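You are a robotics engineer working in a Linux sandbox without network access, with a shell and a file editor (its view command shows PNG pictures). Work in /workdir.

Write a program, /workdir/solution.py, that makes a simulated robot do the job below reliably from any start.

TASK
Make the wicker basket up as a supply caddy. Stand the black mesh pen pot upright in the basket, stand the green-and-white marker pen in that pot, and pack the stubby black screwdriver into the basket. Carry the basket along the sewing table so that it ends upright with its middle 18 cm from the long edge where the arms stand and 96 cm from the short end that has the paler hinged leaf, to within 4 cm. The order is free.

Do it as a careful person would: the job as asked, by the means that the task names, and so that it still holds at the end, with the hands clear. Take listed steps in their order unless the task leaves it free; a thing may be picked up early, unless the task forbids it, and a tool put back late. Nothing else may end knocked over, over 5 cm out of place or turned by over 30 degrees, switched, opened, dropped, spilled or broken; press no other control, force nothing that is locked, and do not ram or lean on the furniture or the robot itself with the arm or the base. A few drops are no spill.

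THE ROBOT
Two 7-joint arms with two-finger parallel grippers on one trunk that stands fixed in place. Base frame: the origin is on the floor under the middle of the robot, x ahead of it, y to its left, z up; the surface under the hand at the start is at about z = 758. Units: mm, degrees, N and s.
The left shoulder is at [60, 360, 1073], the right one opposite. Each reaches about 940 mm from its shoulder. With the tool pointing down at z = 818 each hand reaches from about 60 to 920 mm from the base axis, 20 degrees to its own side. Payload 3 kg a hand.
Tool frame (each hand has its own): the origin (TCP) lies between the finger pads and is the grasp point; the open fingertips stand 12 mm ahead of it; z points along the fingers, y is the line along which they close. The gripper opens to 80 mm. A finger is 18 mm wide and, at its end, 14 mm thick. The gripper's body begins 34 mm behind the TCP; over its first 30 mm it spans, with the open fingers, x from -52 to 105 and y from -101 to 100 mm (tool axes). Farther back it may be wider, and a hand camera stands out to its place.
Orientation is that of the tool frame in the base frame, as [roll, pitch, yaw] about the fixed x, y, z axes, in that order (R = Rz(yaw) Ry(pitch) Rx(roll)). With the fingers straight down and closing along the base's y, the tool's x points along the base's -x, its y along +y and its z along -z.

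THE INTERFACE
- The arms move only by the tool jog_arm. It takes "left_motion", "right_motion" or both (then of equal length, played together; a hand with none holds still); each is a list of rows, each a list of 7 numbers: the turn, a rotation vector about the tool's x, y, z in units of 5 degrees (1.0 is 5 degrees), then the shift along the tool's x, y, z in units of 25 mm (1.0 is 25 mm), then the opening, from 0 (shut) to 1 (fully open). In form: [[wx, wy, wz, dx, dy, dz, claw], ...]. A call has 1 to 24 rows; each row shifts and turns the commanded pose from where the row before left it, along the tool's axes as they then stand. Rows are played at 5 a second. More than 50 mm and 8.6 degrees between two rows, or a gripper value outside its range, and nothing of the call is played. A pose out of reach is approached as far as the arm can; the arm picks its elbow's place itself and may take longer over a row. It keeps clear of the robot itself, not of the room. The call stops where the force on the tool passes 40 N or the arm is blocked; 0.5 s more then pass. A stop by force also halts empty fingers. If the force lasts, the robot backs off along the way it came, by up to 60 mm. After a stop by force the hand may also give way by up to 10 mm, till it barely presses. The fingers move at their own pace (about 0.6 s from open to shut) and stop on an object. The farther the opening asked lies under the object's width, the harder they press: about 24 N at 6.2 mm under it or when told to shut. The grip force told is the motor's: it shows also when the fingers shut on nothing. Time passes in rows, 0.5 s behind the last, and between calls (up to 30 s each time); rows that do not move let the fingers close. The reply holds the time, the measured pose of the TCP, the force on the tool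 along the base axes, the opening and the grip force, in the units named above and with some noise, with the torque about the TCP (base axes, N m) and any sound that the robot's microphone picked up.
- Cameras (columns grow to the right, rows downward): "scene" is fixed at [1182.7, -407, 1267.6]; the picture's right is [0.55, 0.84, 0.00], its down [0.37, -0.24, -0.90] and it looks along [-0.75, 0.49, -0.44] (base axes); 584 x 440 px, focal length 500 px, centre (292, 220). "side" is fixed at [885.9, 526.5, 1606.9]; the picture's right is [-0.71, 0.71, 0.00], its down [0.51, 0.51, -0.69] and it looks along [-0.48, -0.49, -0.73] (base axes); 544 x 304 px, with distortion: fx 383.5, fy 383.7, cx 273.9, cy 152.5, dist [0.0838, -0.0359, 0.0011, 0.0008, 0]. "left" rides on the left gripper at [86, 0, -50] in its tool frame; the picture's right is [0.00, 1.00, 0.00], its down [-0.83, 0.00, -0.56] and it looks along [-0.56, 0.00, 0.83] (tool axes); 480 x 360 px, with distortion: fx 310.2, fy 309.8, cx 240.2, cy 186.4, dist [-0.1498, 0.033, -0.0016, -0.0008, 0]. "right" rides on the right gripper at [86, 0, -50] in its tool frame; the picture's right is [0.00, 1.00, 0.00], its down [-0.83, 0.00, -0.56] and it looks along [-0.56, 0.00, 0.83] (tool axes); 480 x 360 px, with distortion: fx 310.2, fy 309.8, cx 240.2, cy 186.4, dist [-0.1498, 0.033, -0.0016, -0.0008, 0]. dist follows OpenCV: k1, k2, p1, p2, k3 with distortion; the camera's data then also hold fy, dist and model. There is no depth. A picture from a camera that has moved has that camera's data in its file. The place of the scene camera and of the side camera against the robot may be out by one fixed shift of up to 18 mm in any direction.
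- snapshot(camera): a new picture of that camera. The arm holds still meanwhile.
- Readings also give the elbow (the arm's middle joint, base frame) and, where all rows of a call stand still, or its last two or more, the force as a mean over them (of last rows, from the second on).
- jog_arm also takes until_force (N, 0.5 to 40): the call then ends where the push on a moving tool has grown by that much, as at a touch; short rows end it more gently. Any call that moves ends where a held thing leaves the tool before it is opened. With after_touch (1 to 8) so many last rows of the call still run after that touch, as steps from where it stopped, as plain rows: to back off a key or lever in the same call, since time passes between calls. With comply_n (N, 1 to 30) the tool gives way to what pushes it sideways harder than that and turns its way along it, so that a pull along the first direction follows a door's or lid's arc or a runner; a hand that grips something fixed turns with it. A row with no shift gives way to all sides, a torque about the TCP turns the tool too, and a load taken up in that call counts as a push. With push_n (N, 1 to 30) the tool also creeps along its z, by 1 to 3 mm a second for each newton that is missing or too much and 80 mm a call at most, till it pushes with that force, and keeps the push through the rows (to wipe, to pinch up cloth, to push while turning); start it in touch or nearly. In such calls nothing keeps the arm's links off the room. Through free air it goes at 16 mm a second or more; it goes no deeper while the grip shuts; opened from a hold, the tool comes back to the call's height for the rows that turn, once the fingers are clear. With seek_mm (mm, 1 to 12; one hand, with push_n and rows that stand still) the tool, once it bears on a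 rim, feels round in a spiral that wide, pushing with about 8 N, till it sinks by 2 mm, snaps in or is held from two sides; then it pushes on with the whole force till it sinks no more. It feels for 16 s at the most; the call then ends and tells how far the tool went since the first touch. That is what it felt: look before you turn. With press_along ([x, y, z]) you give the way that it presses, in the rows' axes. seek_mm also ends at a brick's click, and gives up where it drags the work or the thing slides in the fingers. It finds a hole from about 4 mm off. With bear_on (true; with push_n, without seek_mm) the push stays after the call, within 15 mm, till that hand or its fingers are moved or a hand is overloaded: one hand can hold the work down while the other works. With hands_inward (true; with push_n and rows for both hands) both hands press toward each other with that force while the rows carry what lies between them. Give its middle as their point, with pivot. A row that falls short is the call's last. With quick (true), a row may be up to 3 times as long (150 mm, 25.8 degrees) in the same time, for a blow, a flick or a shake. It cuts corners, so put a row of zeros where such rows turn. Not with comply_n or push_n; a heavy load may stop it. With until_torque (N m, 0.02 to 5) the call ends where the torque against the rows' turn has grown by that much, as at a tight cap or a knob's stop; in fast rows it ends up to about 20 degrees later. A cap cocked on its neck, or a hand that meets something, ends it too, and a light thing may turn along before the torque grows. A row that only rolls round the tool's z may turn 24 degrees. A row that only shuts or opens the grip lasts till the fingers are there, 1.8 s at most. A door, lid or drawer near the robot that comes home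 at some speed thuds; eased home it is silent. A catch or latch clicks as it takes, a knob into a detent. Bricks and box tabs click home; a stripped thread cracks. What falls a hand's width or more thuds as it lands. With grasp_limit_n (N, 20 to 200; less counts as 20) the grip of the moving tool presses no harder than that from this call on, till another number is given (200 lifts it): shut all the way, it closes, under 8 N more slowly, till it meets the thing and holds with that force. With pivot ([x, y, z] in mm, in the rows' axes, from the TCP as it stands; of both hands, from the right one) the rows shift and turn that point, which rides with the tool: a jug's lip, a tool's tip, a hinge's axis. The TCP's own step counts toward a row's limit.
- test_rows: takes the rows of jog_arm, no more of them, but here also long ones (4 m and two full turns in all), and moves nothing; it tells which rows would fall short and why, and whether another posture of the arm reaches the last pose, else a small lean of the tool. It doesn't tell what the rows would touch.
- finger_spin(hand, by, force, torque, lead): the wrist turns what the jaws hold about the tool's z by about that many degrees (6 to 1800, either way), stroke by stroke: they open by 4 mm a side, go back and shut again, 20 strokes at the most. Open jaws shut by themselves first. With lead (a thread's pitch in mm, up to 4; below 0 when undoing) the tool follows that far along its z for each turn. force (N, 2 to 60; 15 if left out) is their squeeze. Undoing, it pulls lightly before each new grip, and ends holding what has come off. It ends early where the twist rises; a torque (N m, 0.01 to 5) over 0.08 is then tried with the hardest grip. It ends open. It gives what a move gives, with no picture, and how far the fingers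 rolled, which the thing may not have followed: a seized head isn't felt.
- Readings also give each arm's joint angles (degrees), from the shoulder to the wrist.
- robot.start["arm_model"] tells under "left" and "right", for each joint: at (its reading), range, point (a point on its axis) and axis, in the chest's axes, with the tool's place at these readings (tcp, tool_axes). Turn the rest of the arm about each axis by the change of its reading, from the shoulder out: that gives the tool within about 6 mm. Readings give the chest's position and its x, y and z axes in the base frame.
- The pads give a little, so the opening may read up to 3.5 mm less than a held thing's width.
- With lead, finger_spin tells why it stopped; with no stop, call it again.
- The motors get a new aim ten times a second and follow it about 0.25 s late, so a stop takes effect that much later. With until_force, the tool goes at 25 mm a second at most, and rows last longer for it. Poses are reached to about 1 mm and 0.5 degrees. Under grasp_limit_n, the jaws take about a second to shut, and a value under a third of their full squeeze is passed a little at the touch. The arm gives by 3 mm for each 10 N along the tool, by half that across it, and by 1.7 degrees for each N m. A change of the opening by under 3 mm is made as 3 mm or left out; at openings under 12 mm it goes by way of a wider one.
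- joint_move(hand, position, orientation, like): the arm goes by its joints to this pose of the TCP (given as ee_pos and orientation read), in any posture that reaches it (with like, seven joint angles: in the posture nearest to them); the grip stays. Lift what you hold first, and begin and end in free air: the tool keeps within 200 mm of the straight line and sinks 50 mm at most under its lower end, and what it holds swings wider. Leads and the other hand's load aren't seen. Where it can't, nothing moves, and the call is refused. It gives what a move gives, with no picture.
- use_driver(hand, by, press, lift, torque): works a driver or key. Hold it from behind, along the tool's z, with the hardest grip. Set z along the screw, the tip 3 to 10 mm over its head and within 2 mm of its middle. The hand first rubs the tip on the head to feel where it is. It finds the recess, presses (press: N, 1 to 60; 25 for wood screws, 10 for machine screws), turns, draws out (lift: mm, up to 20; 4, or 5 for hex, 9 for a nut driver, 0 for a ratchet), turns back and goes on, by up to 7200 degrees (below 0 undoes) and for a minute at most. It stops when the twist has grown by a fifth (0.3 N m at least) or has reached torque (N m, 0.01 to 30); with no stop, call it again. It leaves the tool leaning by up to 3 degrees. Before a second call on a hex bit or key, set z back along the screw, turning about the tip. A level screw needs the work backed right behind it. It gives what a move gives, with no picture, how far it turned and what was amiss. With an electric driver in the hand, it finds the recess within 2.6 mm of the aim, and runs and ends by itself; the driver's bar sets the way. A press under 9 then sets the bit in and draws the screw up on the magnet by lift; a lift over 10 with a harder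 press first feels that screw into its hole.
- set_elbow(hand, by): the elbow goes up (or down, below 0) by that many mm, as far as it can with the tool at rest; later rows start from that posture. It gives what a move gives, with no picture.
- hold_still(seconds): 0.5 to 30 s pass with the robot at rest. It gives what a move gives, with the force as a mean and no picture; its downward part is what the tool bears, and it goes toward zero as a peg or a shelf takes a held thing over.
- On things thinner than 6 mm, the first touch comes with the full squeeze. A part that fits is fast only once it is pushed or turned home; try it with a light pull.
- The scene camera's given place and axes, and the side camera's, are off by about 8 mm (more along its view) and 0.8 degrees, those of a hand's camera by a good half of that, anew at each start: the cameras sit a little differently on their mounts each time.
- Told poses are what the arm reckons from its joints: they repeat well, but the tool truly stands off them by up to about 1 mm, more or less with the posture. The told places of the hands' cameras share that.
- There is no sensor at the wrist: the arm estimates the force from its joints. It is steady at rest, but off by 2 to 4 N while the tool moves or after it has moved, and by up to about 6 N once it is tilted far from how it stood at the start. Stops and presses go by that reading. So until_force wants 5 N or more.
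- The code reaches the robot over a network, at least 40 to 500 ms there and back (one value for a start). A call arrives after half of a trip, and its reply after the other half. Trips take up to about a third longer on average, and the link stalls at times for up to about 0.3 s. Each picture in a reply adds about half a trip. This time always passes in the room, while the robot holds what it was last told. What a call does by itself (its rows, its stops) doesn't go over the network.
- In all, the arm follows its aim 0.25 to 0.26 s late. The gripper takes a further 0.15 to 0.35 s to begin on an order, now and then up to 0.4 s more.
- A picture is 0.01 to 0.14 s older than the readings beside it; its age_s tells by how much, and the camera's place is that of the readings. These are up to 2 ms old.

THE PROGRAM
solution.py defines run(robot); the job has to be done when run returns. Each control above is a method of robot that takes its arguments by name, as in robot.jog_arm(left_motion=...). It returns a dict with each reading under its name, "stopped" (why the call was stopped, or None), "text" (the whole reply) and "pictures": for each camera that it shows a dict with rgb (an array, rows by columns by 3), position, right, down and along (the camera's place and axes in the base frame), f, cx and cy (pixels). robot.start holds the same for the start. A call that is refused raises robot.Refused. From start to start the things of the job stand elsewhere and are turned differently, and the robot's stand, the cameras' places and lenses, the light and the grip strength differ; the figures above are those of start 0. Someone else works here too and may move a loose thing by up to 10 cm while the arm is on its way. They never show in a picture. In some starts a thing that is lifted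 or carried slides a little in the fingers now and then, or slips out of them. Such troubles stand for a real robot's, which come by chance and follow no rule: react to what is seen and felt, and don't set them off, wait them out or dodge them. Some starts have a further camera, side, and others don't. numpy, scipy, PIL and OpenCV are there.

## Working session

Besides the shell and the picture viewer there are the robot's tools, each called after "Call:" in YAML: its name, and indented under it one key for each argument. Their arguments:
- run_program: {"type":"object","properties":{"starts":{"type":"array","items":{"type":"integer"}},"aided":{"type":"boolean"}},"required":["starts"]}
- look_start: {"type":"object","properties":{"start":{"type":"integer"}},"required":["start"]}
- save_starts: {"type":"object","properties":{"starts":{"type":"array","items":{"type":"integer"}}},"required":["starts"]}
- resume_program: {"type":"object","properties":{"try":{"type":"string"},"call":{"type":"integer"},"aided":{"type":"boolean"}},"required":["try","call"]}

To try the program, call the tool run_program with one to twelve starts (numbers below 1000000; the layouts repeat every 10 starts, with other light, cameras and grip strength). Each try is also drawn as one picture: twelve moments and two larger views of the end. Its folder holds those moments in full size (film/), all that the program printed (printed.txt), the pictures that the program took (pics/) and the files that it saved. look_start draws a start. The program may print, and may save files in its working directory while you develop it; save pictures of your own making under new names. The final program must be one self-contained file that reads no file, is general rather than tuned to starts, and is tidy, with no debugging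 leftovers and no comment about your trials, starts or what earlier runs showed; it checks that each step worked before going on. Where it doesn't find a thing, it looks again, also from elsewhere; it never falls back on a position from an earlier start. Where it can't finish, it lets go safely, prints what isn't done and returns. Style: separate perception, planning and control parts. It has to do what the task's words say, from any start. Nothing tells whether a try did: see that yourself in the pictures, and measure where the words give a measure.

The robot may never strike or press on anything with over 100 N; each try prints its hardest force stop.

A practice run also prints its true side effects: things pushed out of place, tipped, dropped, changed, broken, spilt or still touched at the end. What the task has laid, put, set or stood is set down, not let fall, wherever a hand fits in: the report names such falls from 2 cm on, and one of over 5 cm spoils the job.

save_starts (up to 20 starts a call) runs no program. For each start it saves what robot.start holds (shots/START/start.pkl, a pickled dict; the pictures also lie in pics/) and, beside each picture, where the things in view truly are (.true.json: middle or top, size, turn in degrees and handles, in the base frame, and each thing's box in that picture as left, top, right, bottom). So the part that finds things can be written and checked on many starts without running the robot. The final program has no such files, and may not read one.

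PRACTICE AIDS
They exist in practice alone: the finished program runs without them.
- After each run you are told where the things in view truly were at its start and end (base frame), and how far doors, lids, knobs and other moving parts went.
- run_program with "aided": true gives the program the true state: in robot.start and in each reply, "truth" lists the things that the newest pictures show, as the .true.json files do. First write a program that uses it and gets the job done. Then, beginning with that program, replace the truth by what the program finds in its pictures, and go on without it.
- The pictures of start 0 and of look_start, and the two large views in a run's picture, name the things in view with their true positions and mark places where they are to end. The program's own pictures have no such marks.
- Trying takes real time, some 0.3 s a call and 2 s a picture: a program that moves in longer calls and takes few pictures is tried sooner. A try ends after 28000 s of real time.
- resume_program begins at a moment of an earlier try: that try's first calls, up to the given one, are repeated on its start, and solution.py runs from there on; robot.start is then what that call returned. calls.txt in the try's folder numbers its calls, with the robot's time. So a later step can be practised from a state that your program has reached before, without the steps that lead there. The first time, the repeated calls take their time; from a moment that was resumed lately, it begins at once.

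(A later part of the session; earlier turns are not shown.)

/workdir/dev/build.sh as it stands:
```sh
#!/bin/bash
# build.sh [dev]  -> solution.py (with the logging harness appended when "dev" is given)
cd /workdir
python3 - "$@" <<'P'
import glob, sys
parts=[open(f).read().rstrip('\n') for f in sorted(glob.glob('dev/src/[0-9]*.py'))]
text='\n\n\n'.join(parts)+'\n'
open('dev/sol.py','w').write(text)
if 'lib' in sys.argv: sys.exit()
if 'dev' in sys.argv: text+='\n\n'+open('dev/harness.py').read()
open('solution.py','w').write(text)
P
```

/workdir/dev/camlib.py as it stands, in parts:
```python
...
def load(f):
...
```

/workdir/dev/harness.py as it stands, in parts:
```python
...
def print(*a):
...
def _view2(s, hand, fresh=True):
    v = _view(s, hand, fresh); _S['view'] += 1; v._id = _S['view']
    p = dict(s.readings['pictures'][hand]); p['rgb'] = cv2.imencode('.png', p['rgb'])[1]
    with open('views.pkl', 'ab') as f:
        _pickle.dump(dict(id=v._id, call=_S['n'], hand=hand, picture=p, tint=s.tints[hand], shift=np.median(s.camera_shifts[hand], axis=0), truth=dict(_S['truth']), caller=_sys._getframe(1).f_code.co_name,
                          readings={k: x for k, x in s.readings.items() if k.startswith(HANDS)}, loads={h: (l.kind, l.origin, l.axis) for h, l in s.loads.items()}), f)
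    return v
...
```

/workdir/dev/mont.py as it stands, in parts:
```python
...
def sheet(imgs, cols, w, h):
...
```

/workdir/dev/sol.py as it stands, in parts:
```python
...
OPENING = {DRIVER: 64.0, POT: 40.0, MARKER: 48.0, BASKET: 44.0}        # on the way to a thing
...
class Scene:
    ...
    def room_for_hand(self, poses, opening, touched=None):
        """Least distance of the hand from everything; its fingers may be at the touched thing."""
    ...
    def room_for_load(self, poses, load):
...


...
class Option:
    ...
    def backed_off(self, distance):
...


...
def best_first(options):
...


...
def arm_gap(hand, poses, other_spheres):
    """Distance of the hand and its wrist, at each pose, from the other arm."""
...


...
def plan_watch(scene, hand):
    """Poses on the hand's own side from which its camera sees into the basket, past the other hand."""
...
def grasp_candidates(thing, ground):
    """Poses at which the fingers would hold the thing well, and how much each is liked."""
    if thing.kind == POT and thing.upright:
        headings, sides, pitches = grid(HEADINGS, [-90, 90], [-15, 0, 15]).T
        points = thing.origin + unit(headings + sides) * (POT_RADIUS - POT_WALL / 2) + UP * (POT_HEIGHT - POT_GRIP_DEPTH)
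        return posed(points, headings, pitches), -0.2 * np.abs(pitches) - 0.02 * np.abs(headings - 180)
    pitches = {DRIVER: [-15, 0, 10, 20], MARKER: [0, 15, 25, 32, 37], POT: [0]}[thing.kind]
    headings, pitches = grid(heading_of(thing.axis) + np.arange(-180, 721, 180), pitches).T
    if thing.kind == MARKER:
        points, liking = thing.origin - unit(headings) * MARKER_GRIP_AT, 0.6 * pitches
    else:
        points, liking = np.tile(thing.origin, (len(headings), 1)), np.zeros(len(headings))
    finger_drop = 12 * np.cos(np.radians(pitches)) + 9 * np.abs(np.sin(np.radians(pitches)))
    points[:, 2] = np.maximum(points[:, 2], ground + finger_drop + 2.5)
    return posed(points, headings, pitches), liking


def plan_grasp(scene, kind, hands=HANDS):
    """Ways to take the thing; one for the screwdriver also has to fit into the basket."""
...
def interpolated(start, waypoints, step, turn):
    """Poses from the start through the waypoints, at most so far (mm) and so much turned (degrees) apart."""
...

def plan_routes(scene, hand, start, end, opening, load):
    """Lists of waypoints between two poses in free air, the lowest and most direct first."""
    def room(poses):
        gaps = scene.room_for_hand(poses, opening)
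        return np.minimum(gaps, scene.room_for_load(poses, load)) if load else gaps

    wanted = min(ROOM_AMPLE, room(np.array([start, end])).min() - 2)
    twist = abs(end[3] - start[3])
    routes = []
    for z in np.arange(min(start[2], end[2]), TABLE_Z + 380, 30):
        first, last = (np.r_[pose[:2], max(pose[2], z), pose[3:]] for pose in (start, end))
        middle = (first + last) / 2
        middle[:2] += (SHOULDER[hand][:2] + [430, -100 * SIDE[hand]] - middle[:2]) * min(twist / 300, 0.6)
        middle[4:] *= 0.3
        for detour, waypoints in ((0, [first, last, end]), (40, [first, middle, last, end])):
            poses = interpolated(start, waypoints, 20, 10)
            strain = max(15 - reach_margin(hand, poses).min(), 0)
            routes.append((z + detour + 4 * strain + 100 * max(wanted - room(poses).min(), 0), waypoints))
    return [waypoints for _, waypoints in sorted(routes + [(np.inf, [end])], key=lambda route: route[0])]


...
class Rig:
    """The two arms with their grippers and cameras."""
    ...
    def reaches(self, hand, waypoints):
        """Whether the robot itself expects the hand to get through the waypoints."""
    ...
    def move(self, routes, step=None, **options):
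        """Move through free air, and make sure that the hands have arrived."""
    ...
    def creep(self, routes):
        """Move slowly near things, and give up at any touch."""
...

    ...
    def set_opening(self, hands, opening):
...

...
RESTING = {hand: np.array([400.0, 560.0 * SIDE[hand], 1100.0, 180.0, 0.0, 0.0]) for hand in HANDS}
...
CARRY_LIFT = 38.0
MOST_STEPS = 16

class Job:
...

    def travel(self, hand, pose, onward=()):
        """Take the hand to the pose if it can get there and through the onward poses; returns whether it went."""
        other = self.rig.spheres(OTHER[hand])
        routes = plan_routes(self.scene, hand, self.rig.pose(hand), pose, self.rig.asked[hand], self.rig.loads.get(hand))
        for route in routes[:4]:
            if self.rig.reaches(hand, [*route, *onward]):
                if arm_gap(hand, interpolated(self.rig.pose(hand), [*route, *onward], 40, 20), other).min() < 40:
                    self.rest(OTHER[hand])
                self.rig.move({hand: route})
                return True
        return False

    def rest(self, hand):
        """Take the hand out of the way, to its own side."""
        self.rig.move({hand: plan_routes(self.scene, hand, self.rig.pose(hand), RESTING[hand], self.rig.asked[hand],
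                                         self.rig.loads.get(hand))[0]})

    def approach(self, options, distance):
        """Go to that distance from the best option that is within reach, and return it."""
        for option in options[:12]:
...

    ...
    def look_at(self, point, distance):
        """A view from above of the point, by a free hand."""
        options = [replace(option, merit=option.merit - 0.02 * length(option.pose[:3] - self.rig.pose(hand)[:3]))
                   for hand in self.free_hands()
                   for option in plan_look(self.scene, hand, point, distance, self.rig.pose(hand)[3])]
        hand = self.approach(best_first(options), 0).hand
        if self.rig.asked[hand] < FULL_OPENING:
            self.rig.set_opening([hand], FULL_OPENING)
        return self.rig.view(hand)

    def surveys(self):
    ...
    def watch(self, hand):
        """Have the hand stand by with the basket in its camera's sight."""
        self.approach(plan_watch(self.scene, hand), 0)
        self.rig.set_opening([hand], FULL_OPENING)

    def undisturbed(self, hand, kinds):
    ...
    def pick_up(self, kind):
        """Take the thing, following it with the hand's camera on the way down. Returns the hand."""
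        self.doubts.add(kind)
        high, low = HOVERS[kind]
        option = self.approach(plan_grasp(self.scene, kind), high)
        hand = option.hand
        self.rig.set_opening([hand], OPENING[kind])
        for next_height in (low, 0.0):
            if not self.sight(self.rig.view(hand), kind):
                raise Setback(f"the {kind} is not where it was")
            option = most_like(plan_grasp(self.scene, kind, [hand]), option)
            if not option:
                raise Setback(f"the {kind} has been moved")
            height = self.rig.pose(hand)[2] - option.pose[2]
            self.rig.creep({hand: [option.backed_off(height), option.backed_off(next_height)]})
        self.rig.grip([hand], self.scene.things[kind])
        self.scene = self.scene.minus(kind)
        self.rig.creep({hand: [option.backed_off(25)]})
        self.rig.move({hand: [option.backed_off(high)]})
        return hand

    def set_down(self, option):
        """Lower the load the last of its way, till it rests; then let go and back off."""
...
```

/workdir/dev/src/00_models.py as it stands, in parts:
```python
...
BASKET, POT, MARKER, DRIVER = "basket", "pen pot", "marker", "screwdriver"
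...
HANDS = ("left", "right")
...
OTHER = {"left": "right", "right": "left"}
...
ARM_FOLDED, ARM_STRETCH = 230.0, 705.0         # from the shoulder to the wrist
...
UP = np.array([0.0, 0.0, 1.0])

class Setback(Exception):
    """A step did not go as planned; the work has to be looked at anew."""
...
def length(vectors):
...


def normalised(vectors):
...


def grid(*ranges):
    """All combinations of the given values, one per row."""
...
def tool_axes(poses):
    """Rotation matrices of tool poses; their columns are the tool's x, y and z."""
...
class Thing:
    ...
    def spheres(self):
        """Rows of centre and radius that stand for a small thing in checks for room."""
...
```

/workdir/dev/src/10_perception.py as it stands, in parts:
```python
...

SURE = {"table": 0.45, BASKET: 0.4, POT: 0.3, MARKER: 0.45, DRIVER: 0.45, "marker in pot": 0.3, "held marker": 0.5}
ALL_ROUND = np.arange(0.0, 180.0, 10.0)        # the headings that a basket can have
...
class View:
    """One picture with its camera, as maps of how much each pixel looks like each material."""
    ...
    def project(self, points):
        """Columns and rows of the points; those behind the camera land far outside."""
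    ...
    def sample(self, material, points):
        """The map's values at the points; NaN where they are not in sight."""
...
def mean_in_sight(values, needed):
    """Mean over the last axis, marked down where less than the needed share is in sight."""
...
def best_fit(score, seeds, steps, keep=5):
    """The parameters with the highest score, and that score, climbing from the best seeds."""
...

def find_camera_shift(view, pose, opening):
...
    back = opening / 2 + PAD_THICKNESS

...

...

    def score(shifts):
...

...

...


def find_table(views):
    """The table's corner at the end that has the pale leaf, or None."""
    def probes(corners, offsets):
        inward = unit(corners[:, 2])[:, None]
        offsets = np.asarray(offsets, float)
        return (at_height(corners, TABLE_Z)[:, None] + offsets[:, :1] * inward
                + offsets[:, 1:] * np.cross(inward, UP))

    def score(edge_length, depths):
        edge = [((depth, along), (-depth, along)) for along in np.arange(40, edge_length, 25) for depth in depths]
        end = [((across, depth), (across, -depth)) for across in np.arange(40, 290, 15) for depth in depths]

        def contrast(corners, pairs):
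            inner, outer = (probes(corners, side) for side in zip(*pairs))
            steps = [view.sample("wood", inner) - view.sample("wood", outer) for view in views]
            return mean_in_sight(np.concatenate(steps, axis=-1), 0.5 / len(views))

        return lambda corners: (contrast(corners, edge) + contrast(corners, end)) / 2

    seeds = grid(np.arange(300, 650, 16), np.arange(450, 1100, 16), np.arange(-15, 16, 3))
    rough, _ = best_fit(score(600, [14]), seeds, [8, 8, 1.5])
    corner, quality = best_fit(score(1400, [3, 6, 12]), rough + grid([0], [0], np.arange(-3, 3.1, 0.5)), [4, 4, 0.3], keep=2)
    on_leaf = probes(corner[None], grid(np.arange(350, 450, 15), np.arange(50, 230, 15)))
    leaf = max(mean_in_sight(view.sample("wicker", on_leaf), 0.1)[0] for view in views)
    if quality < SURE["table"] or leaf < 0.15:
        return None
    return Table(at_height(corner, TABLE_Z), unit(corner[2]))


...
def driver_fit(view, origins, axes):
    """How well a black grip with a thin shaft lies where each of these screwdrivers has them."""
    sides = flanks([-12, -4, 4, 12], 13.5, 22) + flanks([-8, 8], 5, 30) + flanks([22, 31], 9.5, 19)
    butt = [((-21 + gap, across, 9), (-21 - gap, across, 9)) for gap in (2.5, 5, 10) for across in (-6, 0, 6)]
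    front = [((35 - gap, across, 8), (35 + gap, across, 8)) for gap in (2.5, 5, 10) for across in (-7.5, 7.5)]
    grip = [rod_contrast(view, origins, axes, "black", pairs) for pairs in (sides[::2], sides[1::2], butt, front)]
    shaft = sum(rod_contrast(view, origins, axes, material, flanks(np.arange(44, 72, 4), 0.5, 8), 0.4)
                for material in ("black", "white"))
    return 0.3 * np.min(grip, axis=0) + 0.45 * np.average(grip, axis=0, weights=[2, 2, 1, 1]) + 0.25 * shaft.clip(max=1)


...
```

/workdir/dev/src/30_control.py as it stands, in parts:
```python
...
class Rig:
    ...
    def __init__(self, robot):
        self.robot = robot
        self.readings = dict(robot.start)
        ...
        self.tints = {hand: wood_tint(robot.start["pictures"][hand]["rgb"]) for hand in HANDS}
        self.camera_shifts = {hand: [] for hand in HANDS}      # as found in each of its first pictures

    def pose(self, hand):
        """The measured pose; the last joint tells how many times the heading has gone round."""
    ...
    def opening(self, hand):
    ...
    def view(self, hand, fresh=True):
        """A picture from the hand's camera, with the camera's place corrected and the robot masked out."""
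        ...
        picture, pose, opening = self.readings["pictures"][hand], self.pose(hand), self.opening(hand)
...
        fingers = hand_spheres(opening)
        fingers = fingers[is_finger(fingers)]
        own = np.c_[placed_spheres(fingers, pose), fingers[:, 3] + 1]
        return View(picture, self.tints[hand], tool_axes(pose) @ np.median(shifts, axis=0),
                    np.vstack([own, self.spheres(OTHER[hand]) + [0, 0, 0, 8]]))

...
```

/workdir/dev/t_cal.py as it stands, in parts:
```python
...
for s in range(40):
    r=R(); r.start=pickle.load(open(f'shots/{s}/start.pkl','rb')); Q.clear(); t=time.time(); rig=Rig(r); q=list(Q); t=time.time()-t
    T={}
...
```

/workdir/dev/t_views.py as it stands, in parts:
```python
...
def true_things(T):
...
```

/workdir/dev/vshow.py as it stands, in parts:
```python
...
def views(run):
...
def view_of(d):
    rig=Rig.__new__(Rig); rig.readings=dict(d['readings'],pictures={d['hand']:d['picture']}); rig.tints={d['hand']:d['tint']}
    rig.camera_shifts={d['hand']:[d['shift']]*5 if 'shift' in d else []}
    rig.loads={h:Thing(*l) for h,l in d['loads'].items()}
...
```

View /workdir/dev/m.png

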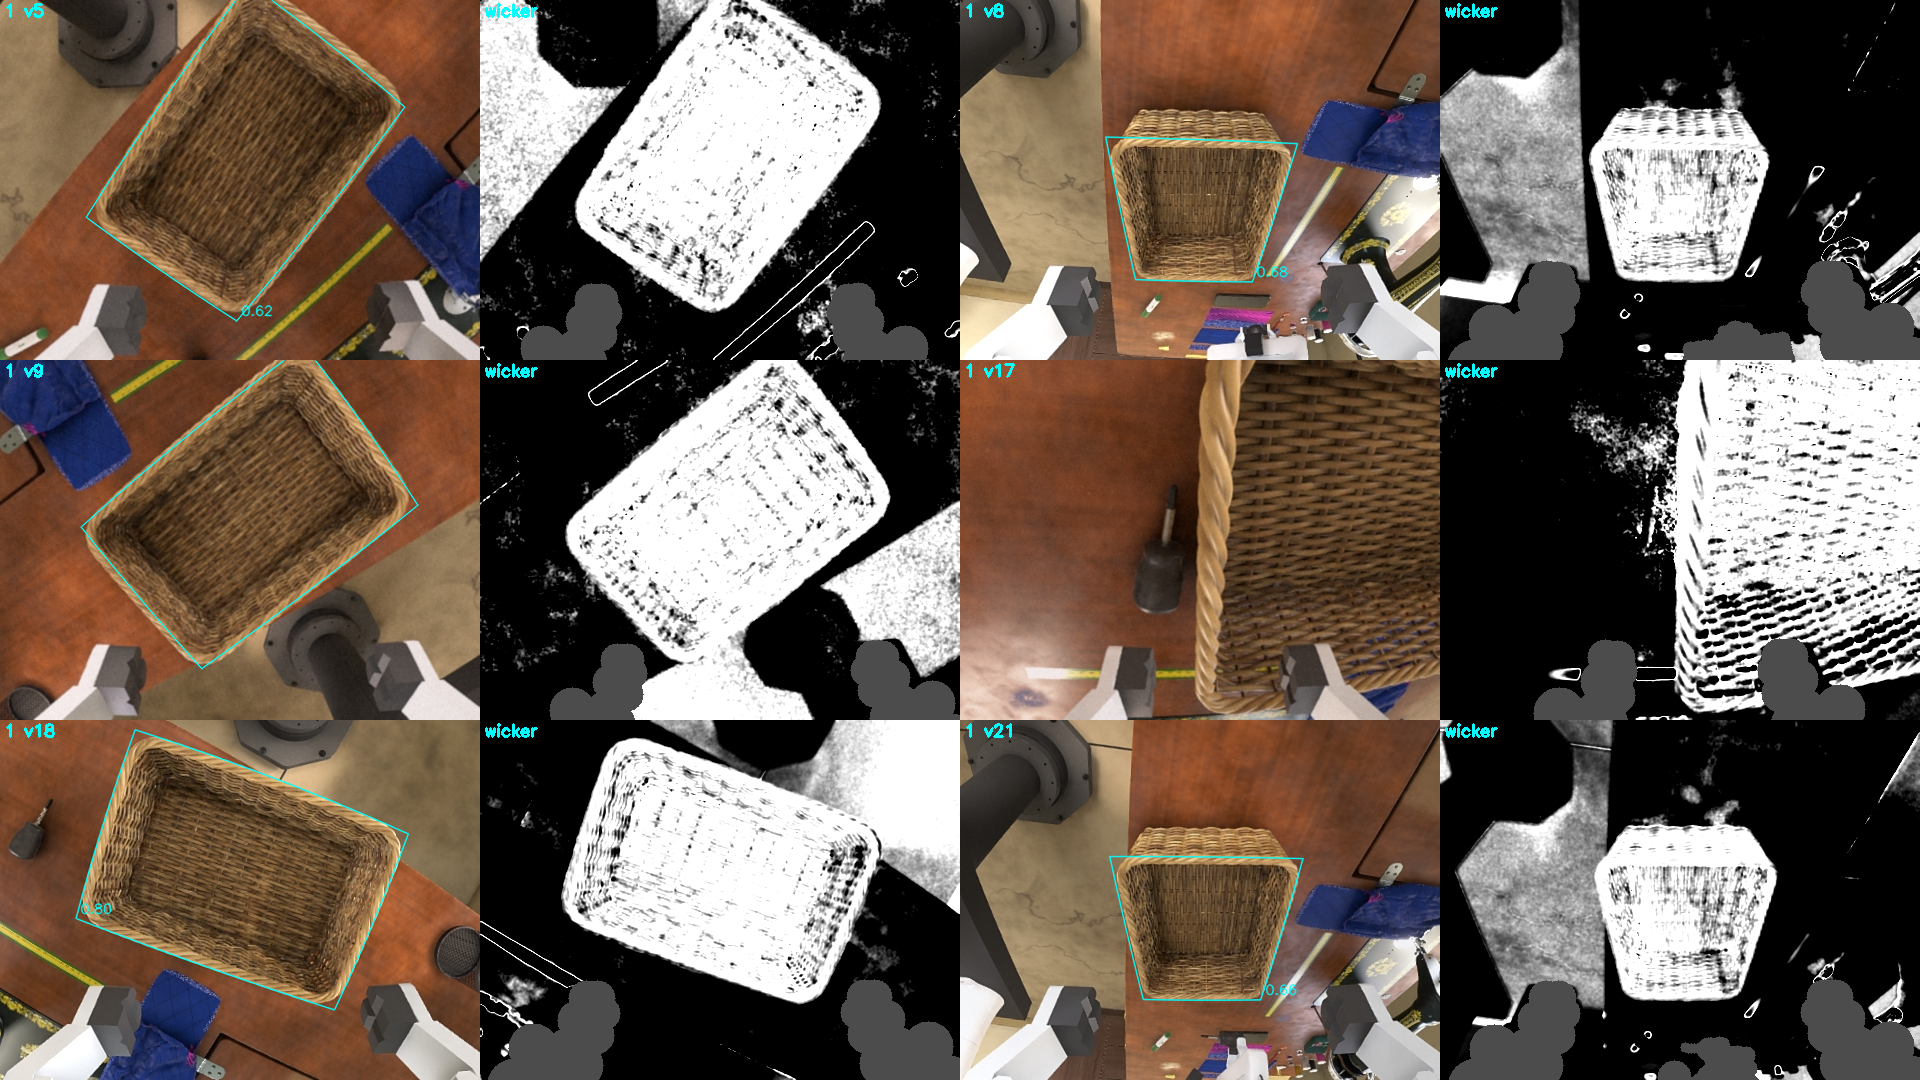

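```bash
cd /workdir; python3 - <<'E'
p='/workdir/dev/src/10_perception.py'; s=open(p).read()
a=s.index('def find_camera_shift'); b=s.index('def find_table')
s=s[:a]+'''def find_camera_shift(view, pose, opening):
    """How far a hand camera sits from its told place, in the tool frame, going by the outlines of
    the dark pads on the white fingers in its picture."""
    back = opening / 2 + PAD_THICKNESS

    def probes(edge, across):
        return [np.vstack([(edge + way * gap * np.array(across)) * [1, finger, 1] for finger in (-1, 1) for gap in (0.5, 1.4)])
                for way in (1, -1)]

    side = probes(grid([9], [back], np.linspace(-5, 9, 7)), [0, 1, 0])
    top = probes(grid(np.linspace(8, -2, 4), [back], [-6]), [0, 0.7, -0.7])
    tip = probes(grid([9], back + np.array([-6, -4, -2, 1.5]), [PAD_TIP]), [0, 0, 1])

    def score(shifts):
        def step(colour, pair):
            outer, inner = (view.sample(colour, pose[:3] + (points - shifts[:, None]) @ tool_axes(pose).T) for points in pair)
            return outer - inner

        return (mean_in_sight(np.tanh(step("g", side) / 0.5), 0.7) + mean_in_sight(np.tanh(step("g", top) / 0.5), 0.7) / 2
                + mean_in_sight(np.tanh(sum(np.abs(step(colour, tip)) for colour in "rgb")), 0.7) / 2)

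    return best_fit(score, grid(*[np.arange(-15, 15.1, 1.25)] * 3), [0.8] * 3)[0]


'''+s[b:]
s=s.replace('"fingers": 0.9, ','')
open(p,'w').write(s)
p='/workdir/dev/src/00_models.py'; s=open(p).read()
s=s.replace("FULL_OPENING, PAD_THICKNESS = 80.0, 9.2\n","FULL_OPENING, PAD_THICKNESS, PAD_TIP = 80.0, 9.2, 11.5\n")
open(p,'w').write(s)
p='/workdir/dev/src/30_control.py'; s=open(p).read()
s=s.replace('''{hand: (np.zeros(3), 0.6) for hand in HANDS}      # with the quality of each''','''{hand: [] for hand in HANDS}      # as found in each of its first pictures''')
s=s.replace('''        if self.camera_shifts[hand][1] < SURE["fingers"] and opening > 40:
            fit = find_camera_shift(View(picture, self.tints[hand]), pose, opening)
            self.camera_shifts[hand] = max(self.camera_shifts[hand], fit, key=lambda entry: entry[1])
''','''        shifts = self.camera_shifts[hand]
        if len(shifts) < 5 and hand not in self.loads:
            shifts.append(find_camera_shift(View(picture, self.tints[hand]), pose, opening))
''')
s=s.replace("tool_axes(pose) @ self.camera_shifts[hand][0],","tool_axes(pose) @ np.median(shifts, axis=0),")
open(p,'w').write(s)
p='/workdir/dev/harness.py'; s=open(p).read()
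s=s.replace("shift=s.camera_shifts[hand],","shift=np.median(s.camera_shifts[hand], axis=0),")
open(p,'w').write(s)
p='/workdir/dev/vshow.py'; s=open(p).read()
s=s.replace("{d['hand']:d.get('shift',(np.zeros(3),0.6))}","{d['hand']:[d['shift']]*5 if 'shift' in d else []}")
open(p,'w').write(s)
E
dev/build.sh lib; cat > dev/t_c2.py <<'E'
import sys, glob, time
sys.path.insert(0,'/workdir/dev')
from t_views import *
for d in views('runs/007_start1'):
    v,rig=view_of(d); k=true_things(d['truth']); s=f"{d['id']} {d['hand']} o{rig.opening(d['hand']):.0f} {rig.camera_shifts[d['hand']][0]}"
    if d['id'] in (4,6,7,12,15,17,18,19,20):
        t=k[DRIVER]; a=np.arange(-50,90,0.5); c=normalised(np.cross(t.axis,t.origin-v.position)); dd=normalised(t.origin-v.position)@t.axis
        P=t.origin+a[:,None]*t.axis
        W=np.array([np.nan_to_num(v.sample('black',P+c*x)) for x in np.arange(-24,24.1,0.5)]).sum(0)*0.5
        big=a[W>14]; s+=f' slant {dd/np.sqrt(1-dd*dd):.2f} handle {big.min()} {big.max()} widths {W[60:180:10].round()} tip {a[W>2].max()}'
    print(s)
E
python3 dev/t_c2.py
```

```text
1 left o80 [ 0.2 -4.6 -8.3]
2 right o80 [ 3.9 -7.  -4.1]
3 left o80 [ 0.6 -4.3 -7.2]
4 right o80 [ 4.3 -7.1 -3.8] slant -0.01 handle -22.5 30.5 widths [27. 34. 33. 35. 34. 32. 30. 27. 28. 28. 18.  6.] tip 89.5
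5 right o80 [12.5 -2.  -9.1]
6 right o64 [ 6.2 -6.6 -3.1] slant -0.29 handle -22.5 32.0 widths [24. 36. 36. 37. 37. 35. 34. 31. 28. 28. 26.  5.] tip 89.5
7 right o64 [ 6.  -6.1 -3.6] slant -0.46 handle -28.0 30.5 widths [35. 37. 37. 37. 36. 35. 33. 30. 27. 28. 22.  2.] tip 89.5
8 left o80 [-1.1 -5.  -7.8]
9 right o80 [ 13.8 -11.2  -8.4]
10 right o80 [ 14.1 -11.3  -7.9]
11 left o80 [ 0.6 -4.1 -6.8]
12 right o80 [ 4.7 -7.9 -3.4] slant -0.29 handle -18.0 37.0 widths [ 6. 27. 35. 38. 41. 39. 39. 37. 30. 29. 27. 25.] tip 78.0
13 right o80 [12.5 -1.6 -8.9]
14 left o44 [-0.1 -4.3 -8.8]
15 right o44 [ 5.1 -7.5 -4.3] slant -0.55 handle -26.0 30.5 widths [33. 35. 35. 37. 35. 34. 33. 30. 28. 27. 16.  8.] tip 77.0
16 left o44 [ 1.3 -4.3 -7.7]
17 right o44 [ 4.6 -7.1 -4.5] slant -0.83 handle -34.5 29.5 widths [40. 41. 42. 40. 40. 38. 39. 38. 36. 25. 14.  9.] tip 75.0
18 left o80 [ 0.8 -4.1 -7.1] slant -0.26 handle -50.0 33.0 widths [34. 40. 42. 41. 40. 37. 37. 34. 30. 29. 27.  6.] tip 74.0
19 right o64 [ 4.3 -6.9 -4.3] slant -0.48 handle -26.0 32.5 widths [35. 37. 37. 38. 38. 38. 36. 33. 28. 28. 25.  4.] tip 75.0
20 right o64 [ 4.8 -7.1 -3.9] slant -0.84 handle -37.0 33.0 widths [41. 40. 42. 43. 42. 43. 42. 41. 36. 33. 22.  5.] tip 75.0
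21 left o80 [-0.4 -4.9 -7.4]
22 right o80 [ 14.  -11.2  -8. ]
23 right o80 [ 13.9 -11.2  -8. ]
24 left o80 [ 0.5 -4.2 -6.9]
25 right o80 [ 4.1 -6.8 -3.5]
26 right o80 [ 13.7 -11.8  -7.2]
```

```bash
cd /workdir; sed -i 's/(-21 + gap, across, 9), (-21 - gap, across, 9)/(-20 + gap, across, 15), (-20 - gap, across, 15)/; s/(35 - gap, across, 8), (35 + gap, across, 8)/(31 - gap, across, 3), (31 + gap, across, 3)/; s/flanks(\[22, 31\], 9.5, 19)/flanks([20, 27], 9.5, 19)/' dev/src/10_perception.py; dev/build.sh lib; cat > dev/t_c3.py <<'E'
import sys
sys.path.insert(0,'/workdir/dev')
from t_views import *
out=[]
for d in views('runs/007_start1'):
    if d['id'] not in (4,5,9,13,26,6): continue
    v,rig=view_of(d); pose=rig.pose(d['hand']); back=rig.opening(d['hand'])/2+PAD_THICKNESS
    im=cv2.resize(d['picture']['rgb'],None,fx=2,fy=2,interpolation=cv2.INTER_CUBIC)
    for f in (-1,1):
        P=np.array([[9,back-6,11.5],[9,back,11.5],[9,back,-6],[-2,back,-6]])*[1,f,1]
        c,r=v.project(pose[:3]+P@tool_axes(pose).T); cv2.polylines(im,[(np.c_[c,r]*2+0.5).astype(np.int32)],False,(255,0,0),1)
    out.append((str(d['id']),im[480:,:,::-1].copy()))
cv2.imwrite('dev/m.png',sheet(out,2,960,240))
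E
python3 dev/t_c3.py
```

```text
(no output)
```

View /workdir/dev/m.png

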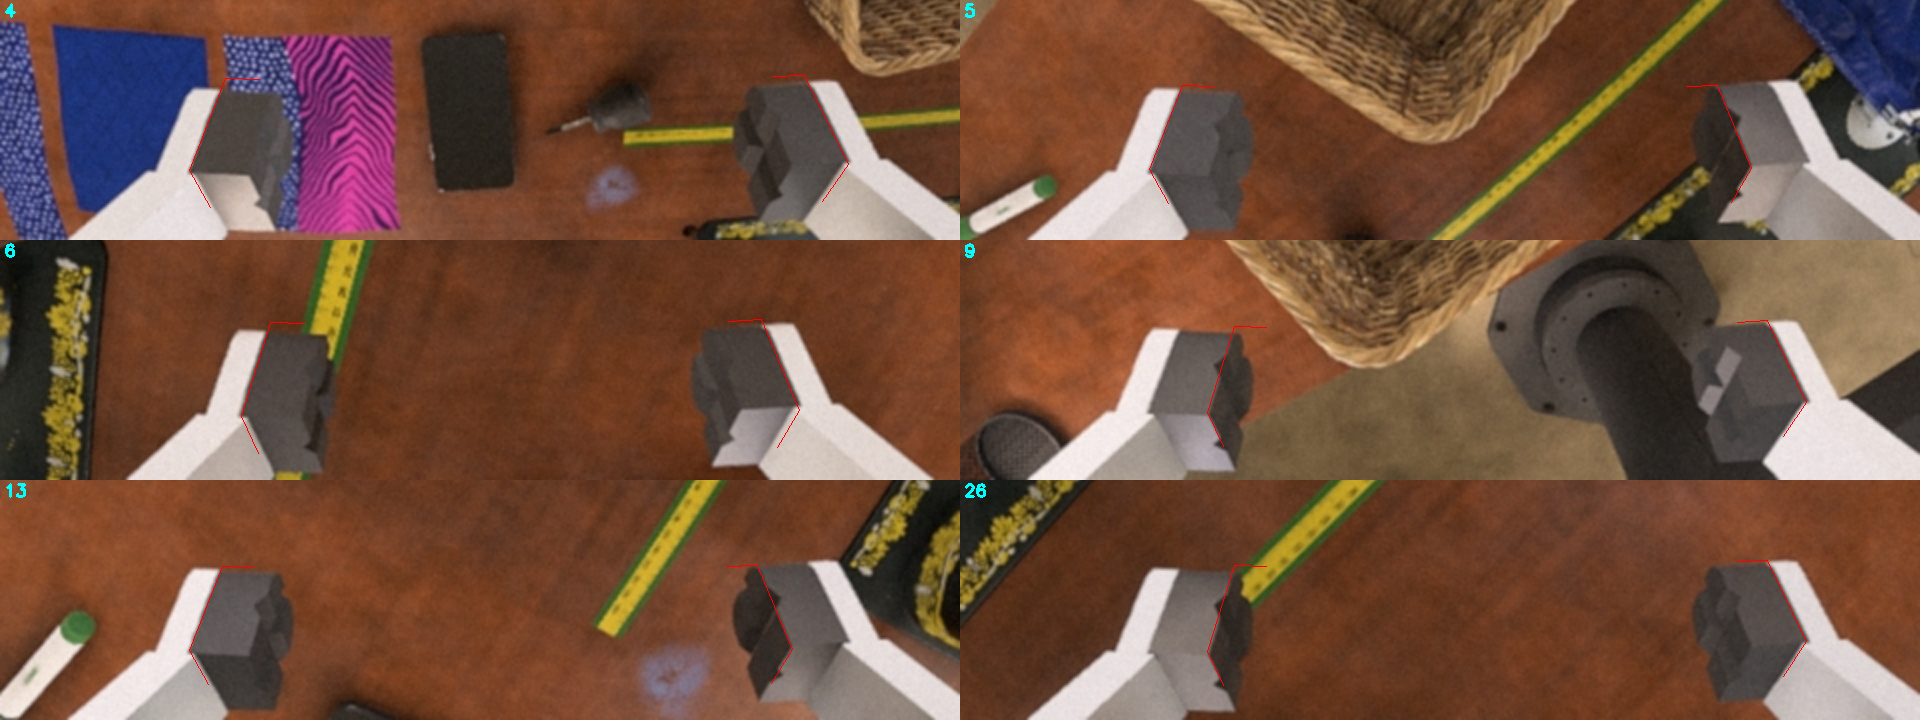

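```bash
cd /workdir; cat > dev/t_c4.py <<'E'
import sys
sys.path.insert(0,'/workdir/dev')
from t_views import *
# mean picture of the plane x=9 of the tool, over the start pictures
import pickle
class R: pass
acc=[]
yz=grid(np.arange(35,80,0.1),np.arange(-35,18,0.1))
for s in range(0,16):
    r=R(); r.start=pickle.load(open(f'shots/{s}/start.pkl','rb')); rig=Rig(r)
    for h in HANDS:
        rig.view(h,False); pose=rig.pose(h); v=View(r.start['pictures'][h],rig.tints[h],tool_axes(pose)@rig.camera_shifts[h][0])
        for f in (-1,1):
            P=np.c_[np.full(len(yz),9.),yz[:,0]*f,yz[:,1]]
            acc.append(np.exp(v.sample('g',pose[:3]+P@tool_axes(pose).T)).reshape(450,530))
m=np.nan_to_num(np.nanmedian(acc,axis=0)).clip(0,255).astype(np.uint8).T[::-1]
im=cv2.cvtColor(cv2.resize(m,None,fx=1.6,fy=1.6),cv2.COLOR_GRAY2BGR)
for y in range(35,80,5): cv2.line(im,(int((y-35)*16),0),(int((y-35)*16),900),(0,200,0),1); cv2.putText(im,str(y),(int((y-35)*16)+2,12),0,0.45,(0,255,255))
for z in range(-35,18,5): cv2.line(im,(0,int((18-z)*16)),(900,int((18-z)*16)),(0,200,0),1); cv2.putText(im,str(z),(2,int((18-z)*16)-2),0,0.45,(0,255,255))
cv2.imwrite('dev/m.png',im)
E
python3 dev/t_c4.py 2>/dev/null
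```

```text
(no output)
```

View /workdir/dev/m.png

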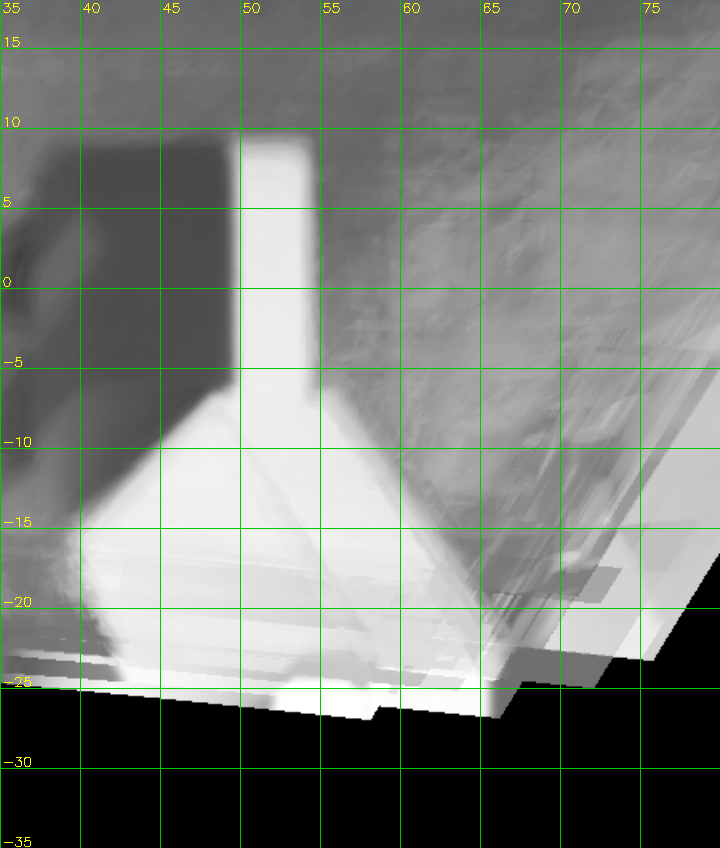

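```bash
cd /workdir; python3 - <<'E'
p='/workdir/dev/src/10_perception.py'; s=open(p).read()
a=s.index('def find_camera_shift'); b=s.index('def find_table')
s=s[:a]+'''def find_camera_shift(view, pose, opening):
    """How far a hand camera sits from its told place, in the tool frame, going by where the white
    fingers are in its picture."""
    starts, ends = FINGER_EDGES[:, 0], FINGER_EDGES[:, 1]
    outward = normalised(ends - starts)[:, ::-1] * [-1, 1]
    on_edges = np.linspace(starts, ends, 6)[1:-1] + [opening / 2, 0]

    def probes(way):
        points = np.concatenate([on_edges + way * gap * outward for gap in (0.5, 1.4)]).reshape(-1, 2)
        return np.vstack([np.c_[np.full(len(points), FINGER_WIDTH / 2), points * [finger, 1]] for finger in (-1, 1)])

    def score(shifts):
        inner, outer = (np.exp(view.sample("g", pose[:3] + (probes(way) - shifts[:, None]) @ tool_axes(pose).T)) for way in (-1, 1))
        return mean_in_sight(np.tanh((inner - outer) / 100), 0.7)

    return best_fit(score, grid(*[np.arange(-15, 15.1, 1.25)] * 3), [0.8] * 3)[0]


'''+s[b:]
open(p,'w').write(s)
p='/workdir/dev/src/00_models.py'; s=open(p).read()
s=s.replace("FULL_OPENING, PAD_THICKNESS, PAD_TIP = 80.0, 9.2, 11.5\n","""FULL_OPENING, FINGER_WIDTH = 80.0, 18.0
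FINGER_EDGES = np.array([[(3, -11.7), (8.5, -6.5)], [(9.5, -6), (9.5, 9.4)], [(9.5, 9.4), (14.4, 9.4)],    # of its white part:
                         [(14.4, 9.4), (14.4, -6)], [(16, -6.5), (23, -17)]])       # behind the pad's face, and tool z
""")
open(p,'w').write(s)

p='/workdir/dev/src/40_task.py'; s=open(p).read()
a=s.index('    def travel('); b=s.index('    def rest(')
s=s[:a]+'''    def travel(self, hand, pose, onward=()):
        """Take the hand to the pose if it can get there and through the onward poses; returns whether it went."""
        start = self.rig.pose(hand)
        for route in plan_routes(self.scene, hand, start, pose, self.rig.asked[hand], self.rig.loads.get(hand))[:3]:
            if arm_gap(hand, interpolated(start, [*route, *onward], 40, 20), self.rig.spheres(OTHER[hand])).min() < 30:
                self.rest(OTHER[hand])
            if self.rig.reaches(hand, [*route, *onward]):
                self.rig.move({hand: route})
                return True
        return False

'''+s[b:]
s=s.replace('''        """Take the hand out of the way, to its own side."""
        self.rig.move({hand: plan_routes(self.scene, hand, self.rig.pose(hand), RESTING[hand], self.rig.asked[hand],
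                                         self.rig.loads.get(hand))[0]})
''','''        """Take the hand out of the way, to its own side."""
        start = self.rig.pose(hand)
        if length(start - RESTING[hand]) > 10:
            routes = plan_routes(self.scene, hand, start, RESTING[hand], self.rig.asked[hand], self.rig.loads.get(hand))
            self.rig.move({hand: routes[0]})
''')
s=s.replace('''        self.approach(plan_watch(self.scene, hand), 0)
        self.rig.set_opening([hand], FULL_OPENING)
''','''        options = plan_watch(self.scene, hand)
        if not any(length(option.pose - self.rig.pose(hand)) < 40 for option in options[:12]):
            self.approach(options, 0)
''')
s=s.replace('''        hand = self.approach(best_first(options), 0).hand
        if self.rig.asked[hand] < FULL_OPENING:
            self.rig.set_opening([hand], FULL_OPENING)
        return self.rig.view(hand)
''','''        return self.rig.view(self.approach(best_first(options), 0).hand)
''')
s=s.replace('''            if self.rig.reaches(hand, [*route, *onward]):
                self.rig.move({hand: route})
''','''            if self.rig.reaches(hand, [*route, *onward]):
                if hand not in self.rig.loads:
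                    self.rig.asked[hand] = FULL_OPENING
                self.rig.move({hand: route})
''')
s=s.replace("plan_routes(self.scene, hand, start, pose, self.rig.asked[hand], self.rig.loads.get(hand))","plan_routes(self.scene, hand, start, pose, self.rig.loads.get(hand))")
s=s.replace("plan_routes(self.scene, hand, start, RESTING[hand], self.rig.asked[hand], self.rig.loads.get(hand))","plan_routes(self.scene, hand, start, RESTING[hand], self.rig.loads.get(hand))")
s=s.replace('''        option = self.approach(plan_grasp(self.scene, kind), high)
        hand = option.hand
''','''        options = plan_grasp(self.scene, kind)
        self.watch(OTHER[options[0].hand])
        option = self.approach(options, high)
        hand = option.hand
''')
s=s.replace('''        self.rig.creep({hand: [option.backed_off(25)]})
        self.rig.move({hand: [option.backed_off(high)]})
''','''        width = self.rig.opening(hand)
        self.rig.creep({hand: [option.backed_off(25)]})
        if abs(self.rig.opening(hand) - width) > 2.5:
            self.set_down(option)
            raise Setback(f"the {kind} did not sit firmly in the fingers")
        self.rig.move({hand: [option.backed_off(high)]})
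''')
open(p,'w').write(s)
p='/workdir/dev/src/20_planning.py'; s=open(p).read()
s=s.replace("def plan_routes(scene, hand, start, end, opening, load):","def plan_routes(scene, hand, start, end, load):")
s=s.replace("        gaps = scene.room_for_hand(poses, opening)\n        return np.minimum(gaps, scene.room_for_load(poses, load)) if load else gaps","        gaps = scene.room_for_hand(poses, OPENING[load.kind] if load else FULL_OPENING)\n        return np.minimum(gaps, scene.room_for_load(poses, load)) if load else gaps")
s=s.replace("points, liking = np.tile(thing.origin, (len(headings), 1)), np.zeros(len(headings))","points, liking = np.tile(thing.origin + 3 * thing.axis, (len(headings), 1)), np.zeros(len(headings))")
open(p,'w').write(s)
p='/workdir/dev/src/10_perception.py'; s=open(p).read()
s=s.replace("DRIVER: 0.45,","DRIVER: 0.6,")
open(p,'w').write(s)
E
sed -i 's/MOST_STEPS = 16/MOST_STEPS = 9/' dev/src/40_task.py
dev/build.sh dev; python3 dev/t_c2.py | cut -c1-40 | paste - - ; python3 - <<'E'
import sys,pickle
sys.path.insert(0,'/workdir/dev')
from sol import *
class R: pass
S=[]
for s in range(40):
    r=R(); r.start=pickle.load(open(f'/workdir/shots/{s}/start.pkl','rb')); rig=Rig(r)
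    for h in HANDS: rig.view(h,False); S.append(rig.camera_shifts[h][0])
S=np.array(S); print(S.mean(0).round(1),S.std(0).round(1),np.abs(S).max(0), S[32], S[46])
E
```

```text
1 left o80 [ 1.2 -4.5 -6.8]	2 right o80 [ 4.4 -7.2 -3.7]
3 left o80 [ 0.8 -4.2 -6.8]	4 right o80 [ 4.2 -7.1 -3.9] slant -0.01
5 right o80 [ 3.7 -6.6 -4. ]	6 right o64 [ 5.8 -6.5 -3.5] slant -0.28
7 right o64 [ 5.8 -6.1 -3.1] slant -0.46	8 left o80 [-0.4 -5.1 -6.9]
9 right o80 [ 5.6 -5.7 -3.7]	10 right o80 [ 5.8 -5.8 -3.2]
11 left o80 [ 0.6 -4.1 -6.4]	12 right o80 [ 4.3 -7.8 -3.4] slant -0.2
13 right o80 [ 3.8 -6.2 -4. ]	14 left o44 [ 0.4 -4.3 -6.2]
15 right o44 [ 4.5 -7.4 -3.4] slant -0.5	16 left o44 [ 0.6 -4.3 -6.4]
17 right o44 [ 4.  -7.  -3.5] slant -0.8	18 left o80 [ 0.9 -4.2 -7. ] slant -0.26
19 right o64 [ 4.3 -6.9 -3.4] slant -0.4	20 right o64 [ 3.9 -6.8 -3.5] slant -0.8
21 left o80 [-0.  -5.  -6.9]	22 right o80 [ 5.8 -5.7 -3.1]
23 right o80 [ 5.7 -5.7 -3.2]	24 left o80 [ 0.6 -4.1 -6.5]
25 right o80 [ 3.8 -6.8 -3.5]	26 right o80 [ 5.5 -6.2 -2.3]
[ 0.2  0.1 -0.9] [4.4 3.2 5.4] [13.1   9.6  14.45] [ 5.4 -0.2 -0.1] [  4.05  -1.45 -14.45]
```

Call:
run_program:
  starts: [1,8]
  aided: true

```text
start 1: the program ran to its end; ended at 214 s after 115 calls; force stops 0; side effects: none; picture: runs/008_start1/film.png
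truly, at the start (base frame, mm): pen pot middle [546.0, 476.0, 807.0], turned 116.0 degrees; basket top [639.0, 8.0, 766.0], turned -81.0 degrees; marker pen middle [589.0, -487.0, 767.0], turned -105.0 degrees; stubby screwdriver middle [834.0, -305.0, 774.0], turned -66.0 degrees; finished-work basket middle [639.0, 8.0, 808.0], turned -81.0 degrees; table front top [660.0, -160.0, 758.0], turned -90.0 degrees
truly, at the end (base frame, mm): pen pot middle [656.0, -226.0, 815.0], turned 109.0 degrees; basket top [654.0, -279.0, 766.0], turned -90.0 degrees; marker pen middle [659.0, -205.0, 837.0], turned -98.0 degrees; stubby screwdriver middle [669.0, -313.0, 782.0], turned -2.0 degrees; finished-work basket middle [654.0, -279.0, 808.0], turned -90.0 degrees; table front top [660.0, -160.0, 758.0], turned -90.0 degrees
truly, parts that move: winder spindle turns from 0 (shut) to 360 (open) degrees: 0 at the start, 0 to 0 on the way, 0 at the end; foot pressure screw turns from -180 (shut) to 180 (open) degrees: 0 at the start, 0 to 0 on the way, 0 at the end; thread take-up lever slides from -35 (shut) to 12 (open) mm: -0 at the start, -0 to -0 on the way, -0 at the end; hand crank turns from 0 (shut) to 360 (open) degrees: -0 at the start, -0 to -0 on the way, -0 at the end; hand wheel turns from 0 (shut) to 360 (open) degrees: -0 at the start, -0 to -0 on the way, -0 at the end; bobbin winder lever turns from 0 (shut) to 50 (open) degrees: 0 at the start, 0 to 0 on the way, 0 at the end; needle bar slides from -3 (shut) to 29 (open) mm: 7.7 at the start, 7.7 to 7.7 on the way, 7.7 at the end; presser foot slides from 0 (shut) to 10 (open) mm: 1 at the start, 1 to 1 on the way, 1 at the end
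[113] Done: the caddy is made up and stands at its place.

start 8: the program ran to its end; ended at 234 s after 126 calls; force stops 0; side effects: none; picture: runs/008_start8/film.png
truly, at the start (base frame, mm): pen pot middle [701.0, 333.0, 807.0], turned -91.0 degrees; basket top [660.0, 0.0, 766.0], turned -90.0 degrees; marker pen middle [592.0, -372.0, 767.0], turned 94.0 degrees; stubby screwdriver middle [765.0, -286.0, 774.0], turned 140.0 degrees; finished-work basket middle [660.0, 0.0, 808.0], turned -90.0 degrees; table front top [660.0, -160.0, 758.0], turned -90.0 degrees
truly, at the end (base frame, mm): pen pot middle [657.0, -233.0, 815.0], turned -93.0 degrees; basket top [657.0, -283.0, 766.0], turned -90.0 degrees; marker pen middle [651.0, -217.0, 836.0], turned 118.0 degrees; stubby screwdriver middle [633.0, -314.0, 782.0], turned 178.0 degrees; finished-work basket middle [657.0, -283.0, 808.0], turned -90.0 degrees; table front top [660.0, -160.0, 758.0], turned -90.0 degrees
truly, parts that move: winder spindle turns from 0 (shut) to 360 (open) degrees: 0 at the start, 0 to 0 on the way, 0 at the end; stitch length lever turns from 30 (shut) to -28 (open) degrees: 22 at the start, 22 to 22 on the way, 22 at the end; bobbin winder lever turns from 0 (shut) to 50 (open) degrees: 0 at the start, 0 to 0 on the way, 0 at the end; hand wheel turns from 0 (shut) to 360 (open) degrees: -0 at the start, -0 to -0 on the way, -0 at the end; hand crank turns from 0 (shut) to 360 (open) degrees: -0 at the start, -0 to -0 on the way, -0 at the end; needle bar slides from -3 (shut) to 29 (open) mm: 7.7 at the start, 7.7 to 7.7 on the way, 7.7 at the end; presser foot slides from 0 (shut) to 10 (open) mm: 1 at the start, 1 to 1 on the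 way, 1 at the end; slide plate slides from 0 (shut) to 52 (open) mm: 0 at the start, 0 to 0 on the way, 0 at the end
[125] Done: the caddy is made up and stands at its place.
```

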